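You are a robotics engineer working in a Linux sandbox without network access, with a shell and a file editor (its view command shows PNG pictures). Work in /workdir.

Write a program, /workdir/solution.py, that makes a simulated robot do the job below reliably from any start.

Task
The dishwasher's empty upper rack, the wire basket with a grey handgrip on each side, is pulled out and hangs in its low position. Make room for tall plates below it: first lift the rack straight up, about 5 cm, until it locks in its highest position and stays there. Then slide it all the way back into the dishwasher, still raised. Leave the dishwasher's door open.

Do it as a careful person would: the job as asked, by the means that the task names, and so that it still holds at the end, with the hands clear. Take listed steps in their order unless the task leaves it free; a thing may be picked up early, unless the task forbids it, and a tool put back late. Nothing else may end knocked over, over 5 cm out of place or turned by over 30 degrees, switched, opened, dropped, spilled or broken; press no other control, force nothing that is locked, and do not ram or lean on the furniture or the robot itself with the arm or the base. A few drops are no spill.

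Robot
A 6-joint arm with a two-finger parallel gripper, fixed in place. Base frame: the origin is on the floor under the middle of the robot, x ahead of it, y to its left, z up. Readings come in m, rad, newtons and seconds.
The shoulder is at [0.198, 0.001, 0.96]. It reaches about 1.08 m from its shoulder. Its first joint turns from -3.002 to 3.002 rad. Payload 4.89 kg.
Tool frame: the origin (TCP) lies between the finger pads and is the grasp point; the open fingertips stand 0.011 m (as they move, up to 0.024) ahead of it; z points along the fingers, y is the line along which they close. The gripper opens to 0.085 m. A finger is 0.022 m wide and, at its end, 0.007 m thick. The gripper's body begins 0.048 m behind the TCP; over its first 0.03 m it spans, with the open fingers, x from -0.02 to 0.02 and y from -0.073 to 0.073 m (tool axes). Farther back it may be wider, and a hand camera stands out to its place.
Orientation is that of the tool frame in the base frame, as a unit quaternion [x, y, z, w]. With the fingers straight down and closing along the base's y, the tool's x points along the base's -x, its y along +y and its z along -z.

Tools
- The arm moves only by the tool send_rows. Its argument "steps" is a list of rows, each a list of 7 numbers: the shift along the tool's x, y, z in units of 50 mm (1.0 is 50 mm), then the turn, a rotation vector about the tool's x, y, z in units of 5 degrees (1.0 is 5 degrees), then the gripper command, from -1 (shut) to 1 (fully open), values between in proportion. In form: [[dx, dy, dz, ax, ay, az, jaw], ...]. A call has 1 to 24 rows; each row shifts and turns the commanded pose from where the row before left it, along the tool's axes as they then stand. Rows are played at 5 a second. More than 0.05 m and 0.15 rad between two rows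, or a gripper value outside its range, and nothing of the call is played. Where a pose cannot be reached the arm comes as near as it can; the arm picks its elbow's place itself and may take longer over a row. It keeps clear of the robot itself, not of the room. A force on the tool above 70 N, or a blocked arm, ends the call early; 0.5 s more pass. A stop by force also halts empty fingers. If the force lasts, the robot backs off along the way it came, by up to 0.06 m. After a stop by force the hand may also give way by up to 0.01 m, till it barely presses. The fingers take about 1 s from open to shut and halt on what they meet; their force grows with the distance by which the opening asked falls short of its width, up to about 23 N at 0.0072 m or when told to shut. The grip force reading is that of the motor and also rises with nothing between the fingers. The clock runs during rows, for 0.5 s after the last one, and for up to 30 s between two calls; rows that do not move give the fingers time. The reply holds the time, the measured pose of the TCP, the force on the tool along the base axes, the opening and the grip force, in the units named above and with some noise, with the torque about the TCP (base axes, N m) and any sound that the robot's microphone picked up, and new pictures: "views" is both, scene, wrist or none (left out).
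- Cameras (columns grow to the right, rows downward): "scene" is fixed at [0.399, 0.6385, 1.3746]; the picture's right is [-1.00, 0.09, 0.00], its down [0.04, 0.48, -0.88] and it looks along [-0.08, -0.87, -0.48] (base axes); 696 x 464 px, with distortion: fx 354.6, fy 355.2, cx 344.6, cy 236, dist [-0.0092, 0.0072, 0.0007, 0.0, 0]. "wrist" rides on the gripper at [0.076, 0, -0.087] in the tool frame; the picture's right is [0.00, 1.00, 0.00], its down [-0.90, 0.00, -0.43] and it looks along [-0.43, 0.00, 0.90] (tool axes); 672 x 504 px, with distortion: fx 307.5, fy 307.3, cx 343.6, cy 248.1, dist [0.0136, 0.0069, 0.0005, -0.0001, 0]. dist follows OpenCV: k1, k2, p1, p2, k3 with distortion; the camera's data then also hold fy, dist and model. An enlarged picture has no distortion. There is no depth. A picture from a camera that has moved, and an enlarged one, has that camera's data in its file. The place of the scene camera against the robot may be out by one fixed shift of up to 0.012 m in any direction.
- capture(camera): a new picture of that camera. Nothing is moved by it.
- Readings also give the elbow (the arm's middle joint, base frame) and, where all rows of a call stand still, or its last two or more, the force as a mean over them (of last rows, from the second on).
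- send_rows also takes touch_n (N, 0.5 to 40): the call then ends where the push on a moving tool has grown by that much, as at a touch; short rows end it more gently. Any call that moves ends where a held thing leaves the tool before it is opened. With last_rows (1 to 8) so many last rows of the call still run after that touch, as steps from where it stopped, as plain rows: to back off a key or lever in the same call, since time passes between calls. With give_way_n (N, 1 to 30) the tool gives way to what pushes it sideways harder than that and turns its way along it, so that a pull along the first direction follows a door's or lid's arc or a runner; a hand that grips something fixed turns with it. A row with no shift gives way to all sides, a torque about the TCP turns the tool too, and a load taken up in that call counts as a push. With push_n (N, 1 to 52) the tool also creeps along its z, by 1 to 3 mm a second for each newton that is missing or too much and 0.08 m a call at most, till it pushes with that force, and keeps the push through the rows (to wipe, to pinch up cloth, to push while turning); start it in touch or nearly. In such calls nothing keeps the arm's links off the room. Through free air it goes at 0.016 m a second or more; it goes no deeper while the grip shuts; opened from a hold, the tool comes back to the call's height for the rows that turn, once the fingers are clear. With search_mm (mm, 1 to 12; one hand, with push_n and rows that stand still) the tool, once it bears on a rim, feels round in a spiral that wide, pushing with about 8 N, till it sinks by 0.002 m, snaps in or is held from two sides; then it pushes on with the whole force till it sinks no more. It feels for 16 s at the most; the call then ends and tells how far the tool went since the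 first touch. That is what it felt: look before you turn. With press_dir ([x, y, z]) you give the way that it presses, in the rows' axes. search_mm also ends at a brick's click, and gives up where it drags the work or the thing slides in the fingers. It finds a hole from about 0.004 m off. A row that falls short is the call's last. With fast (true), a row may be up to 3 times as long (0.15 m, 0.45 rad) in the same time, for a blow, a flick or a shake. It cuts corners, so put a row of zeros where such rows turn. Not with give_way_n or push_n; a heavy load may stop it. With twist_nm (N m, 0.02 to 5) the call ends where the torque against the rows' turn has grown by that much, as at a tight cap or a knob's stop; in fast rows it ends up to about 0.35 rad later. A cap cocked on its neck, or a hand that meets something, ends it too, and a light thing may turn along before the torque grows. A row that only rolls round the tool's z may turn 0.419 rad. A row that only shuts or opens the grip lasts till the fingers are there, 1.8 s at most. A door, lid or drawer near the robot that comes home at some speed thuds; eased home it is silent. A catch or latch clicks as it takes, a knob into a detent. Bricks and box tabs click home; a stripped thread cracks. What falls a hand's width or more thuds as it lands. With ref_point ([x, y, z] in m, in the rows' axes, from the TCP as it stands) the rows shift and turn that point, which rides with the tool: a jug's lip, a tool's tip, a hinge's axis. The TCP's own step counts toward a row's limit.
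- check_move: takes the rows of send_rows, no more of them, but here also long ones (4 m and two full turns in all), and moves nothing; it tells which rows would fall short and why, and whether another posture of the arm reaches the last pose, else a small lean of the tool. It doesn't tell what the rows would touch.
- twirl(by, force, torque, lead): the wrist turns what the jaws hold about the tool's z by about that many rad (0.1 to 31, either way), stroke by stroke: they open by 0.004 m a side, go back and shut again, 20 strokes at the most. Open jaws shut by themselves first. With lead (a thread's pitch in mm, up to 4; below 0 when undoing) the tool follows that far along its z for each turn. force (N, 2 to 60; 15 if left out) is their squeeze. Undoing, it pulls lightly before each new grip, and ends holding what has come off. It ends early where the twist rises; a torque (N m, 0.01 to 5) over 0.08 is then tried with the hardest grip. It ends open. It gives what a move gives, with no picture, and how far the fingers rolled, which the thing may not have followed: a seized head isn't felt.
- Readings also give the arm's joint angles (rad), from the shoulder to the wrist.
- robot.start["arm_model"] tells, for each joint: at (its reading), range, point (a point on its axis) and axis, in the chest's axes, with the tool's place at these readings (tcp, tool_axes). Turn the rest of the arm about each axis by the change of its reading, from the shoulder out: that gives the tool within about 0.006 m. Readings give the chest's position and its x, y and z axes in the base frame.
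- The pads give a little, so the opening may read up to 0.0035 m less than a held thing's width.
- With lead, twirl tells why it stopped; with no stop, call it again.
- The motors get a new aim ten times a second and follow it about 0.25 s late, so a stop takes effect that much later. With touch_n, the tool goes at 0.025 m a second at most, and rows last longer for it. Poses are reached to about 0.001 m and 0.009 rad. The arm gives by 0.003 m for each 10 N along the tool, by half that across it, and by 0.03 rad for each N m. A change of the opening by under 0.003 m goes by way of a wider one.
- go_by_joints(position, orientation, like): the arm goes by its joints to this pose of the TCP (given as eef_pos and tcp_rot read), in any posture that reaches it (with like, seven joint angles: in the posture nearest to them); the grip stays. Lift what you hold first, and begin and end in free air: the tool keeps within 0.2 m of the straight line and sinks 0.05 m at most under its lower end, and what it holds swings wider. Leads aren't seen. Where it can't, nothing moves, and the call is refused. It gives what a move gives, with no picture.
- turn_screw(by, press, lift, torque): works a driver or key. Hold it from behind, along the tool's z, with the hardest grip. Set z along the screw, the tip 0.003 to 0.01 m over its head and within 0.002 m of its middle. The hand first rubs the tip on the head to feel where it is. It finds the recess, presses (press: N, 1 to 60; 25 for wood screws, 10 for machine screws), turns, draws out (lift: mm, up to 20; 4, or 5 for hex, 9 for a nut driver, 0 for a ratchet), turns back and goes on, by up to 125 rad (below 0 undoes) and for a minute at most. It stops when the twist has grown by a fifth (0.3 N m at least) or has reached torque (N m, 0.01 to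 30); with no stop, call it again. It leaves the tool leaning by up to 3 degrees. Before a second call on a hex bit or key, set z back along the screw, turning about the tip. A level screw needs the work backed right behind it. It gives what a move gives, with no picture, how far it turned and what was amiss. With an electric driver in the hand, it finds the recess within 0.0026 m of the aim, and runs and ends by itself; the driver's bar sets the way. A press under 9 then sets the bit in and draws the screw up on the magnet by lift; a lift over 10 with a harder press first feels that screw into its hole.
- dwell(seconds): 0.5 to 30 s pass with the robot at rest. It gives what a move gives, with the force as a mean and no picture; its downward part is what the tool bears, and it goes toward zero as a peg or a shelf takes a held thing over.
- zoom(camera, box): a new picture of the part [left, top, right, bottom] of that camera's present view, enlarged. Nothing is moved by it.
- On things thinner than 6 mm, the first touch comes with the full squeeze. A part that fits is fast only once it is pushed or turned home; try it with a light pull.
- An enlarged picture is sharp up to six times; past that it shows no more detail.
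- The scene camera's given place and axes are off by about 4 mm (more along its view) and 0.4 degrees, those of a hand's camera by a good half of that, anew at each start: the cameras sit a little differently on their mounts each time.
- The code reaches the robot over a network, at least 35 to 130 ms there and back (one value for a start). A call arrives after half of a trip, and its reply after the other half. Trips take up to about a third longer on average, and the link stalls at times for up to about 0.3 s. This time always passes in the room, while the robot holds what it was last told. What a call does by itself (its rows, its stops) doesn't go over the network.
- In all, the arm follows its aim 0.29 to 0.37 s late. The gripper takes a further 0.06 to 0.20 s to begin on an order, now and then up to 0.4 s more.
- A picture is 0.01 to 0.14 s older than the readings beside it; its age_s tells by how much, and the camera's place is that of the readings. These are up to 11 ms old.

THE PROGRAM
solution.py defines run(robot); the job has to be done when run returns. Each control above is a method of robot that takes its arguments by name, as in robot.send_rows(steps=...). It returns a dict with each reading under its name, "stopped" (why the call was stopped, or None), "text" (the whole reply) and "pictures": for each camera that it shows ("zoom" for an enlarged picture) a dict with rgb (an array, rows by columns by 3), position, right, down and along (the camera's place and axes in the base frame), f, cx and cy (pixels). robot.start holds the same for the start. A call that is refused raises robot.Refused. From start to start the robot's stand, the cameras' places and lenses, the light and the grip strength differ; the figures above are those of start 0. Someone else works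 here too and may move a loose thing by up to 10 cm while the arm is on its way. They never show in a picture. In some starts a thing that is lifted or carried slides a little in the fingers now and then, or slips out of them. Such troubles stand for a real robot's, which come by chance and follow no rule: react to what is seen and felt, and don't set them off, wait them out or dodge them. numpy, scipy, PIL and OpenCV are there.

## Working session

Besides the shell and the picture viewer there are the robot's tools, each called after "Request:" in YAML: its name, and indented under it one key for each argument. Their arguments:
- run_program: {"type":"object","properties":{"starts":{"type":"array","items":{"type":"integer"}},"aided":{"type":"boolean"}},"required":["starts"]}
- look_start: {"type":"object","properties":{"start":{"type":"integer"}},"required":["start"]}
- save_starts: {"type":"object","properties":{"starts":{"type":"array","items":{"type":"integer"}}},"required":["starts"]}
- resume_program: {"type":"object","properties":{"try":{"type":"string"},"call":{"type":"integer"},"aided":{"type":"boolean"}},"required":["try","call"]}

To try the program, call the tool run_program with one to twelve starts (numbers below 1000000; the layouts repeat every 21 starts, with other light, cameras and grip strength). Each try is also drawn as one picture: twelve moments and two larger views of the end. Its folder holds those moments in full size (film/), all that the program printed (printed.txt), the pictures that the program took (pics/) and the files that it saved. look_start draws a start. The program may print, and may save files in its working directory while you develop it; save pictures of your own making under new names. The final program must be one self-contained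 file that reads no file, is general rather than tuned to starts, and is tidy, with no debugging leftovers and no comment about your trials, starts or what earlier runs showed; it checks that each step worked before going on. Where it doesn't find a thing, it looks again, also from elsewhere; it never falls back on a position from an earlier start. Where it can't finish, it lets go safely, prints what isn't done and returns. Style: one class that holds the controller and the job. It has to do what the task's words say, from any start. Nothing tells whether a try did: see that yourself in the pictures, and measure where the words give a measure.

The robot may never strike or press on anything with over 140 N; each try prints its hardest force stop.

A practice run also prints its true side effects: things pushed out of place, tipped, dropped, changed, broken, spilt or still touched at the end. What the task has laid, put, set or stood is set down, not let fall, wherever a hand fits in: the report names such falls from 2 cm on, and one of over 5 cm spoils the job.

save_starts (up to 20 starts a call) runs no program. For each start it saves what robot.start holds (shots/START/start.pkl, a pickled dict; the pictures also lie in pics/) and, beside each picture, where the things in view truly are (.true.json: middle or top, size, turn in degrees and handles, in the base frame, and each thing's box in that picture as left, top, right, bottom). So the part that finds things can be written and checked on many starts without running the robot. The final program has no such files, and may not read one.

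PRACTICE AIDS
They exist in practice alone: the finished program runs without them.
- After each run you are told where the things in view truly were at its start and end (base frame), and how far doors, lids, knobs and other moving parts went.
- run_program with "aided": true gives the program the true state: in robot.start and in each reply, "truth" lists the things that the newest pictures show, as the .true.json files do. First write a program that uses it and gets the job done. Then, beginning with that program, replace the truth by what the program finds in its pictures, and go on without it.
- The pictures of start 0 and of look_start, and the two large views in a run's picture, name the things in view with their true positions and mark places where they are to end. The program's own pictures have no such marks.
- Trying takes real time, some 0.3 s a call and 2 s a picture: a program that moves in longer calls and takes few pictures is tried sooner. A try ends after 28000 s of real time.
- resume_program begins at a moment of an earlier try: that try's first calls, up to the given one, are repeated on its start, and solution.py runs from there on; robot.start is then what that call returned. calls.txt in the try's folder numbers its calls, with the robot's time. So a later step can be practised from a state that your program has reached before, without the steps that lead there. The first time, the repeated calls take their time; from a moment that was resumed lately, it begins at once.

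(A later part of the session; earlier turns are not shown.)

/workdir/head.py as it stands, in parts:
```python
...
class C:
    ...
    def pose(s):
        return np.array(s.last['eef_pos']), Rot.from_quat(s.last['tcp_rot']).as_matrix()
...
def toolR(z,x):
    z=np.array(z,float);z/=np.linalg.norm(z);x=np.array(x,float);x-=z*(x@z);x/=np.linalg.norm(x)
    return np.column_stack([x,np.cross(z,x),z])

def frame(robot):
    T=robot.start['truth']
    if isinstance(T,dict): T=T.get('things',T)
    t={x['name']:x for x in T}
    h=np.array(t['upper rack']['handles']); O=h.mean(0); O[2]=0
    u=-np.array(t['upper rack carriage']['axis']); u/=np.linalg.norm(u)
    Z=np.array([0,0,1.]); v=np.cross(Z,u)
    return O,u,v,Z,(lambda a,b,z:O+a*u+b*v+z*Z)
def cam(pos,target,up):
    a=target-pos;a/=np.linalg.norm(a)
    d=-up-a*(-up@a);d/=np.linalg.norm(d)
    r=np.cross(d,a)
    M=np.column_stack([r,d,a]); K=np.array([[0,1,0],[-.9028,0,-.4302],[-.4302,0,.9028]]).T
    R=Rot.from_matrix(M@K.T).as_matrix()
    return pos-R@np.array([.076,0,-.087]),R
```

Request:
run_program:
  starts: [2]
  aided: true

```text
start 2: the program ran to its end; ended at 83 s after 66 calls; force stops 1, the hardest at 70 N; side effects: none; picture: runs/005_start2/film.png
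truly, at the start (base frame, m): upper rack middle [0.538, -0.473, 0.612], slid to 0.055 (shut 0.0, open 0.055); upper rack carriage middle [0.555, -0.646, 0.602], slid to 0.505 (shut 0.0, open 0.505); left rack release button middle [0.739, -0.307, 0.685], slid to -0.0 (shut 0.0, open 0.003)
truly, at the end (base frame, m): upper rack middle [0.895, -0.83, 0.667], slid to 0.0004 (shut 0.0, open 0.055); upper rack carriage middle [0.912, -1.003, 0.602], slid to -0.0 (shut 0.0, open 0.505)
truly, parts that move: upper rack slides from 0 (shut) to 55 (open) mm: 55 at the start, -0 to 55 on the way, 0.4 at the end; upper rack carriage slides from 0 (shut) to 505 (open) mm: 505 at the start, 0 to 505 on the way, -0 at the end; left rack release button slides from 0 (shut) to 3 (open) mm: -0 at the start, -0 to -0 on the way, -0 at the end; right rack release button slides from 0 (shut) to 3 (open) mm: -0 at the start, -0 to -0 on the way, -0 at the end; right folding tine row turns from 0 (shut) to 68 (open) degrees: 68 at the start, 68 to 68 on the way, 68 at the end; kitchen unit cupboard door turns from 0 (shut) to 94 (open) degrees: 0 at the start, 0 to 0 on the way, 0 at the end; upper spray arm turns from 0 (shut) to 360 (open) degrees: 0 at the start, 0 to 0 on the way, 0 at the end; left folding tine row turns from 0 (shut) to 68 (open) degrees: 0 at the start, 0 to 0 on the way, 0 at the end
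.2342 0.0003 0.7294 f -3.4 0.7 0.6 op 0.0001 gf 31.1 None ['stops so far: 1, the hardest at 70 N'] [('per rack', 0.0004), ('carriage', 0.0304)]
      [-0.979, 1.274, 0.0, 1.367, 3.77, 1.393, -0.084]
t71.6 p 0.2381 0.0009 0.7288 f -3.0 -1.7 1.5 op 0.0001 gf 30.9 None ['stops so far: 1, the hardest at 70 N'] [('per rack', 0.0004), ('carriage', 0.0262)]
      [-0.974, 1.285, 0.0, 1.347, 3.77, 1.405, -0.077]
t73.1 p 0.2426 -0.0004 0.7274 f -2.5 0.3 2.2 op 0.0001 gf 0.1 None ['stops so far: 1, the hardest at 70 N'] [('per rack', 0.0004), ('carriage', 0.0212)]
      [-0.974, 1.283, 0.0, 1.335, 3.737, 1.407, -0.08]
t74.0 p 0.2459 0.0000 0.7280 f -2.1 0.6 -0.8 op 0.0001 gf 0.0 None ['stops so far: 1, the hardest at 70 N'] [('per rack', 0.0004), ('carriage', 0.0181)]
      [-0.976, 1.29, 0.0, 1.321, 3.74, 1.395, -0.08]
t74.8 p 0.2490 0.0005 0.7292 f -1.5 -0.2 0.1 op 0.0001 gf 0.1 None ['stops so far: 1, the hardest at 70 N'] [('per rack', 0.0004), ('carriage', 0.0152)]
      [-0.974, 1.292, 0.0, 1.311, 3.732, 1.396, -0.079]
t75.7 p 0.2550 -0.0003 0.7292 f -1.2 0.9 0.9 op 0.0001 gf 0.0 None ['stops so far: 1, the hardest at 70 N'] [('per rack', 0.0004), ('carriage', 0.0094)]
      [-0.974, 1.3, 0.0, 1.286, 3.718, 1.395, -0.08]
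t76.7 p 0.2585 -0.0000 0.7268 f -0.0 -1.1 -0.1 op 0.0001 gf 0.1 None ['heard: click', 'stops so far: 1, the hardest at 70 N'] [('per rack', 0.0004), ('carriage', 0.0)]
      [-0.97, 1.307, 0.0, 1.271, 3.705, 1.401, -0.086]
t77.6 p 0.2618 -0.0004 0.7285 f -0.1 0.8 0.8 op 0.0001 gf 0.1 None ['stops so far: 1, the hardest at 70 N'] [('per rack', 0.0004), ('carriage', 0.0)]
      [-0.969, 1.306, 0.0, 1.262, 3.688, 1.41, -0.079]
t78.5 p 0.2637 0.0005 0.7271 f -2.1 -0.3 -0.4 op 0.0001 gf 0.1 None ['stops so far: 1, the hardest at 70 N'] [('per rack', 0.0004), ('carriage', -0.0)]
      [-0.967, 1.316, 0.0, 1.248, 3.697, 1.408, -0.073]
t80.0 p 0.2640 -0.0001 0.7277 f -22.5 1.7 -0.1 op 0.0001 gf 31.4 None ['stops so far: 1, the hardest at 70 N'] [('per rack', 0.0004), ('carriage', -0.0)]
      [-0.972, 1.311, 0.0, 1.251, 3.679, 1.393, -0.08]
t80.9 p 0.2642 0.0001 0.7276 f -52.2 -1.0 -0.3 op 0.0001 gf 30.6 None ['stops so far: 1, the hardest at 70 N'] [('per rack', 0.0004), ('carriage', -0.0)]
      [-0.967, 1.314, 0.0, 1.246, 3.684, 1.408, -0.079]
t82.7 p 0.1167 -0.0006 0.7222 f -0.6 0.3 -0.7 op 0.0001 gf 0.1 None ['stops so far: 1, the hardest at 70 N'] [('per rack', 0.0004), ('carriage', -0.0)]
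      [-1.021, 1.197, 0.0, 1.744, 4.079, 1.361, -0.103]
```

```bash
cd /workdir; sed "s/'stops so far: 1, the hardest at 70 N'/S/" runs/005_start2/printed.txt | head -92 | awk '/^t/ || NR<14'
```

```text
t1.3 p -0.2548 0.1818 0.9982 f 0.3 0.4 0.0 op 0.0852 gf 0.1 None [] [('per rack', 0.055), ('carriage', 0.505)]
      [-0.641, -0.145, 0.0, 2.082, 1.941, 1.571, -0.641]
t5.6 p -0.0499 -0.3294 0.9024 f -0.1 -0.1 -0.5 op 0.0852 gf 0.1 None [] [('per rack', 0.055), ('carriage', 0.505)]
      [-1.485, 0.515, 0.0, 1.548, 2.065, 1.573, -0.702]
t9.2 p -0.0001 -0.3412 0.7012 f 0.3 -0.1 0.7 op 0.0627 gf 0.1 None [] [('per rack', 0.055), ('carriage', 0.505)]
      [-1.658, 1.389, 0.0, 0.567, 0.929, 0.953, -1.232]
t10.2 p 0.0009 -0.2976 0.6823 f 0.4 0.8 0.0 op 0.0627 gf 0.1 None [] [('per rack', 0.055), ('carriage', 0.505)]
      [-1.621, 1.318, 0.0, 0.778, 1.089, 0.923, -1.204]
t12.9 p -0.0016 -0.2512 0.6625 f -1.0 -0.4 -0.5 op 0.0627 gf 0.1 None [] [('per rack', 0.055), ('carriage', 0.505)]
      [-1.587, 1.272, 0.0, 0.949, 1.225, 0.881, -1.183]
t14.9 p -0.0016 -0.2519 0.6613 f -0.6 -2.0 -0.4 op 0.0428 gf 40.2 None [] [('per rack', 0.055), ('carriage', 0.5048)]
t15.8 p -0.0016 -0.2518 0.6613 f 0.6 -5.9 -7.6 op 0.0428 gf 40.5 None [] [('per rack', 0.055), ('carriage', 0.5048)]
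t16.6 p -0.0017 -0.2519 0.6636 f 0.4 -2.1 -14.9 op 0.0428 gf 40.0 None [] [('per rack', 0.0527), ('carriage', 0.5049)]
t17.5 p -0.0016 -0.2519 0.6675 f -0.6 -4.9 -17.2 op 0.0428 gf 39.8 None [] [('per rack', 0.049), ('carriage', 0.5049)]
t18.4 p -0.0017 -0.2520 0.6691 f 0.5 -4.9 -17.6 op 0.0428 gf 40.4 None [] [('per rack', 0.0471), ('carriage', 0.5049)]
t19.2 p -0.0015 -0.2519 0.6730 f -2.6 -3.7 -15.4 op 0.0428 gf 40.7 None [] [('per rack', 0.0432), ('carriage', 0.5048)]
t20.1 p -0.0007 -0.2520 0.6760 f -2.9 -0.5 -16.2 op 0.0428 gf 39.9 None [] [('per rack', 0.0403), ('carriage', 0.5038)]
t21.0 p -0.0003 -0.2522 0.6781 f -1.7 -0.6 -17.8 op 0.0428 gf 40.1 None [] [('per rack', 0.0382), ('carriage', 0.5033)]
t21.8 p -0.0000 -0.2522 0.6816 f 1.8 -4.9 -19.0 op 0.0428 gf 39.8 None [] [('per rack', 0.0347), ('carriage', 0.5033)]
t22.7 p -0.0004 -0.2522 0.6845 f 2.1 -3.8 -16.9 op 0.0428 gf 39.8 None [] [('per rack', 0.032), ('carriage', 0.5035)]
t23.6 p -0.0007 -0.2522 0.6869 f 1.4 -4.1 -17.1 op 0.0428 gf 40.5 None [] [('per rack', 0.0296), ('carriage', 0.5037)]
t24.4 p -0.0007 -0.2522 0.6906 f -0.6 -4.3 -20.9 op 0.0428 gf 40.1 None [] [('per rack', 0.0259), ('carriage', 0.5036)]
t25.3 p -0.0001 -0.2521 0.6925 f -3.3 -0.1 -17.8 op 0.0428 gf 40.4 None [] [('per rack', 0.0239), ('carriage', 0.5035)]
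t26.2 p -0.0000 -0.2523 0.6966 f -3.6 -0.4 -16.6 op 0.0428 gf 39.7 None [] [('per rack', 0.0198), ('carriage', 0.5033)]
t27.1 p 0.0004 -0.2522 0.6996 f -2.9 -1.5 -19.7 op 0.0428 gf 41.0 None [] [('per rack', 0.0169), ('carriage', 0.5029)]
t27.9 p 0.0004 -0.2522 0.7027 f 0.6 -1.1 -22.4 op 0.0428 gf 40.2 None [] [('per rack', 0.0137), ('carriage', 0.5028)]
t28.8 p 0.0003 -0.2522 0.7053 f 0.8 -0.1 -21.5 op 0.0428 gf 40.4 None [] [('per rack', 0.0113), ('carriage', 0.5029)]
t29.8 p 0.0001 -0.2522 0.7083 f -2.3 1.9 -20.4 op 0.0428 gf 40.5 None [] [('per rack', 0.0082), ('carriage', 0.5029)]
t30.7 p 0.0002 -0.2525 0.7117 f 0.4 -0.6 -21.8 op 0.0428 gf 40.7 None [] [('per rack', 0.005), ('carriage', 0.5028)]
t31.5 p -0.0005 -0.2522 0.7159 f 0.4 0.1 -13.6 op 0.0428 gf 40.9 None [] [('per rack', 0.0004), ('carriage', 0.5034)]
t32.4 p -0.0011 -0.2522 0.7163 f 2.2 -3.2 -24.8 op 0.0428 gf 40.0 None [] [('per rack', -0.0), ('carriage', 0.504)]
t33.3 p -0.0012 -0.2521 0.7166 f 1.1 -4.4 -30.3 op 0.0428 gf 40.5 None [] [('per rack', -0.0), ('carriage', 0.5041)]
t34.2 p -0.0015 -0.2521 0.7167 f 3.5 -6.2 -40.3 op 0.0428 gf 40.5 None [] [('per rack', -0.0), ('carriage', 0.5044)]
t35.0 p -0.0018 -0.2524 0.7165 f 1.1 -2.0 -24.9 op 0.0428 gf 40.6 None [] [('per rack', -0.0), ('carriage', 0.5049)]
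t37.6 p -0.0016 -0.2524 0.7160 f -0.3 0.1 -0.6 op 0.0623 gf 0.0 None [] [('per rack', 0.0004), ('carriage', 0.5045)]
t38.9 p 0.0037 -0.3437 0.7668 f 0.0 0.0 0.6 op 0.0623 gf 0.0 None [] [('per rack', 0.0004), ('carriage', 0.5045)]
t41.6 p -0.0523 -0.3315 0.8981 f 0.7 1.0 1.0 op 0.0623 gf 0.0 None [] [('per rack', 0.0004), ('carriage', 0.5045)]
t44.4 p -0.2607 0.0009 0.8991 f -0.6 -0.0 0.1 op 0.0001 gf 32.6 None [] [('per rack', 0.0004), ('carriage', 0.5045)]
t46.0 p -0.2610 -0.0001 0.7341 f -0.5 0.6 0.2 op 0.0001 gf 33.1 None [] [('per rack', 0.0004), ('carriage', 0.5045)]
t46.9 p -0.2447 -0.0018 0.7409 f 0.1 0.1 0.1 op 0.0001 gf 32.5 None [] [('per rack', 0.0004), ('carriage', 0.5045)]
t47.9 p -0.2330 -0.0004 0.7395 f -0.8 -0.5 -0.4 op 0.0001 gf 0.2 stopped in row 1: the force on the tool passed its limit at 70 N (the readings are from after the stop); the commanded pose is now the measured one [S, 'stopped in row 1: the force on the tool passed its limit at 70 N (the readings are from after the stop); the commanded pose is now the measured one'] [('per rack', 0.0004), ('carriage', 0.502)]
t49.0 p -0.1685 0.0006 0.7380 f -2.8 0.1 0.6 op 0.0001 gf 0.2 None [S] [('per rack', 0.0004), ('carriage', 0.4366)]
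t50.5 p -0.1310 -0.0013 0.7364 f 0.7 0.7 0.5 op 0.0001 gf 1.5 None [S] [('per rack', 0.0004), ('carriage', 0.3979)]
t51.5 p -0.0948 -0.0004 0.7360 f -2.3 0.1 -0.6 op 0.0001 gf 0.1 None [S] [('per rack', 0.0004), ('carriage', 0.3607)]
t53.5 p -0.0528 0.0002 0.7348 f -0.6 -0.2 0.6 op 0.0001 gf 0.1 None [S] [('per rack', 0.0004), ('carriage', 0.3177)]
t54.5 p -0.0153 0.0013 0.7329 f -0.8 0.4 0.6 op 0.0001 gf 0.0 None [S] [('per rack', 0.0004), ('carriage', 0.2797)]
t55.4 p 0.0243 0.0011 0.7320 f -2.4 -1.4 -0.3 op 0.0001 gf 0.0 None [S] [('per rack', 0.0004), ('carriage', 0.24)]
t56.4 p 0.0627 0.0001 0.7291 f -1.8 0.1 0.7 op 0.0001 gf 0.0 None [S] [('per rack', 0.0004), ('carriage', 0.2013)]
t58.1 p 0.1002 -0.0002 0.7269 f -2.5 1.3 1.3 op 0.0001 gf 0.2 None [S] [('per rack', 0.0004), ('carriage', 0.1634)]
t59.8 p 0.1429 -0.0016 0.7284 f -1.3 -0.8 -0.5 op 0.0001 gf 0.0 None [S] [('per rack', 0.0004), ('carriage', 0.1212)]
t60.7 p 0.1812 0.0018 0.7275 f -2.3 -0.4 1.1 op 0.0001 gf 0.0 None [S] [('per rack', 0.0004), ('carriage', 0.0826)]
t61.6 p 0.2002 -0.0013 0.7279 f -0.6 -0.2 0.3 op 0.0001 gf 0.4 None [S] [('per rack', 0.0004), ('carriage', 0.0637)]
t62.5 p 0.2056 -0.0008 0.7289 f -2.9 -0.4 -0.7 op 0.0001 gf 0.0 None [S] [('per rack', 0.0004), ('carriage', 0.0584)]
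t63.3 p 0.2111 0.0006 0.7298 f -2.8 -0.9 0.0 op 0.0001 gf 0.9 None [S] [('per rack', 0.0004), ('carriage', 0.0533)]
t65.0 p 0.2138 0.0006 0.7281 f -0.1 -1.0 -0.5 op 0.0001 gf 0.2 None [S] [('per rack', 0.0004), ('carriage', 0.0502)]
t65.9 p 0.2173 0.0005 0.7286 f -3.3 1.0 0.1 op 0.0001 gf 0.6 None [S] [('per rack', 0.0004), ('carriage', 0.0468)]
t66.7 p 0.2238 -0.0011 0.7284 f -2.6 0.4 1.5 op 0.0001 gf 1.3 None [S] [('per rack', 0.0004), ('carriage', 0.0403)]
t67.6 p 0.2254 -0.0008 0.7279 f 0.2 -0.4 0.8 op 0.0001 gf 0.0 None [S] [('per rack', 0.0004), ('carriage', 0.0384)]
t68.5 p 0.2296 -0.0002 0.7292 f -2.9 0.5 0.6 op 0.0001 gf 0.0 None [S] [('per rack', 0.0004), ('carriage', 0.0346)]
t70.0 p 0.2342 0.0003 0.7294 f -3.4 0.7 0.6 op 0.0001 gf 31.1 None [S] [('per rack', 0.0004), ('carriage', 0.0304)]
t71.6 p 0.2381 0.0009 0.7288 f -3.0 -1.7 1.5 op 0.0001 gf 30.9 None [S] [('per rack', 0.0004), ('carriage', 0.0262)]
t73.1 p 0.2426 -0.0004 0.7274 f -2.5 0.3 2.2 op 0.0001 gf 0.1 None [S] [('per rack', 0.0004), ('carriage', 0.0212)]
t74.0 p 0.2459 0.0000 0.7280 f -2.1 0.6 -0.8 op 0.0001 gf 0.0 None [S] [('per rack', 0.0004), ('carriage', 0.0181)]
t74.8 p 0.2490 0.0005 0.7292 f -1.5 -0.2 0.1 op 0.0001 gf 0.1 None [S] [('per rack', 0.0004), ('carriage', 0.0152)]
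```

View /workdir/runs/005_start2/film.png

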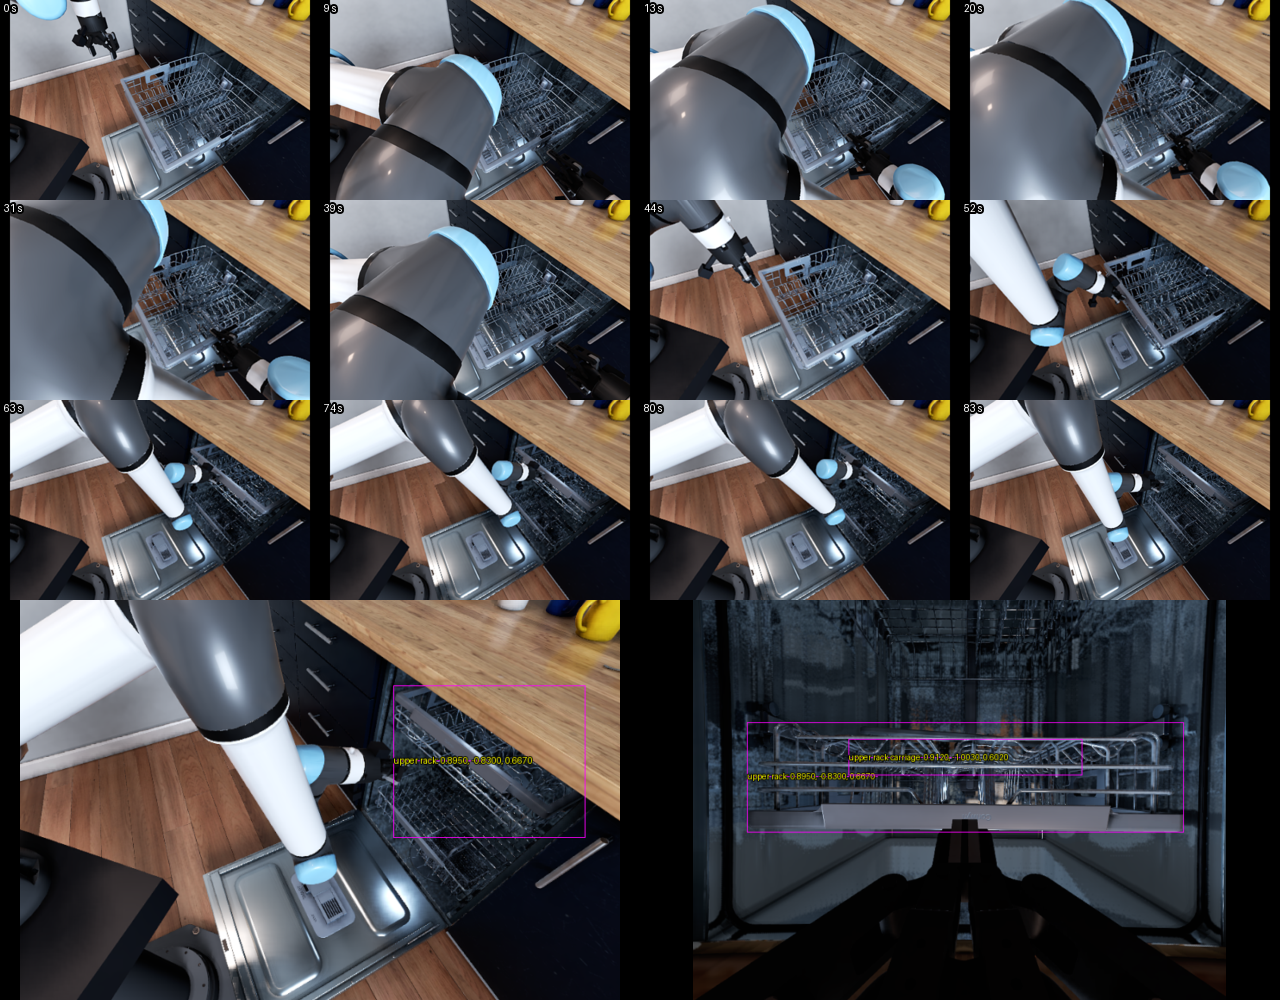

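```bash
cd /workdir; python3 - <<'E'
import pickle,numpy as np
from scipy.spatial.transform import Rotation as Rot
for i in range(0,20,2):
    s=pickle.load(open(f'shots/{i}/start.pkl','rb'));p=s['pictures']['wrist'];R=Rot.from_quat(s['tcp_rot']).as_matrix()
    print(i,np.round(R.T@(p['position']-s['eef_pos']),4),np.round(R.T@p['along'],3),p['f'],p['cx'],p['cy'],p['dist'],p['rgb'].shape,p['model'])
E
cat head.py > solution.py; cat >> solution.py <<'E'
def run(robot):
    c=C(robot)
    O,u,v,Z,W=frame(robot)
    shots={'truth':(O,u,v),'start':robot.start['pictures']}
    rng=np.random.default_rng(int(abs(robot.start['eef_pos'][0])*1e4))
    def mv(p,R,name=None):
        rows=c.rows(np.array(p),R)
        while rows:
            c.last=robot.send_rows(steps=rows[:24],views='wrist' if name and len(rows)<=24 else 'none'); rows=rows[24:]
            if c.last['stopped'] or 'reach' in c.last['text']: print(name,c.last['text'])
        if name: shots[name]=dict(c.last['pictures']['wrist'],tcp=c.last['eef_pos'],rot=c.last['tcp_rot'],opening=c.last['opening'])
    p,R=c.pose()
    mv([p[0],p[1],1.2],R)
    B=np.array([0.06,0,0]); az=np.arctan2(p[1],p[0]-0.06)
    au=np.arctan2(u[1],u[0]); sg=np.sign(au-az)
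    for k,a in enumerate([az,az+sg*0.75]):
        d=np.array([np.cos(a),np.sin(a),0])
        mv(B+0.5*d+1.2*Z,toolR(-Z,-d),'survey%d'%k)
    e=rng.uniform(-0.02,0.02,3); y=rng.uniform(-0.06,0.06)
    mv(*cam(W(-0.06,0,1.10)+e,W(-0.02,0,0.68)+e,-u+y*v),'top')
    s=rng.choice([-1,1])
    th=np.radians(28)
    a=-s*v*np.cos(th)-Z*np.sin(th)
    R=toolR(a,-u); G=W(0,s*0.252,0.661)
    rows=c.rows(G-0.08*a+0.15*Z,R,step=0.3,turn=0.5)
    r=robot.check_move(steps=rows); print(s,r.keys(),r['text'])
    r=robot.check_move(steps=[[0,0,0,0,0,0,1],[-20,0,0,0,0,0,1]]); print(s,r.keys(),r['text'])
    mv(G-0.08*a+0.15*Z,R)
    c.jaw=0.55
    mv(G-0.08*a,R,'side')
    shots['s']=s
    print(c.last['text'])
    pickle.dump(shots,open('shots.pkl','wb'))
E
```

```text
0 [ 0.0762  0.0003 -0.0872] [-0.43   0.001  0.903] 307.5 343.6 248.1 [ 0.0136  0.0069  0.0005 -0.0001  0.    ] (504, 672, 3) radial
2 [ 0.0755  0.0004 -0.0872] [-0.43  -0.     0.903] 307.5 343.6 248.1 [ 0.0136  0.0069  0.0005 -0.0001  0.    ] (504, 672, 3) radial
4 [ 0.0754  0.0001 -0.0873] [-0.431  0.     0.902] 307.5 343.6 248.1 [ 0.0136  0.0069  0.0005 -0.0001  0.    ] (504, 672, 3) radial
6 [ 0.0753 -0.0002 -0.087 ] [-0.431  0.     0.902] 307.5 343.6 248.1 [ 0.0136  0.0069  0.0005 -0.0001  0.    ] (504, 672, 3) radial
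8 [ 0.0758  0.0007 -0.0875] [-0.43  -0.002  0.903] 307.5 343.6 248.1 [ 0.0136  0.0069  0.0005 -0.0001  0.    ] (504, 672, 3) radial
10 [ 0.0757  0.0007 -0.0873] [-0.431  0.     0.902] 307.5 343.6 248.1 [ 0.0136  0.0069  0.0005 -0.0001  0.    ] (504, 672, 3) radial
12 [ 0.0755  0.0007 -0.0871] [-0.431 -0.     0.902] 307.5 343.6 248.1 [ 0.0136  0.0069  0.0005 -0.0001  0.    ] (504, 672, 3) radial
14 [ 0.0759  0.0007 -0.0871] [-0.43  -0.002  0.903] 307.5 343.6 248.1 [ 0.0136  0.0069  0.0005 -0.0001  0.    ] (504, 672, 3) radial
16 [ 0.0753  0.0001 -0.0872] [-0.431 -0.001  0.902] 307.5 343.6 248.1 [ 0.0136  0.0069  0.0005 -0.0001  0.    ] (504, 672, 3) radial
18 [ 0.0761  0.0006 -0.0873] [-0.429  0.     0.903] 307.5 343.6 248.1 [ 0.0136  0.0069  0.0005 -0.0001  0.    ] (504, 672, 3) radial
```

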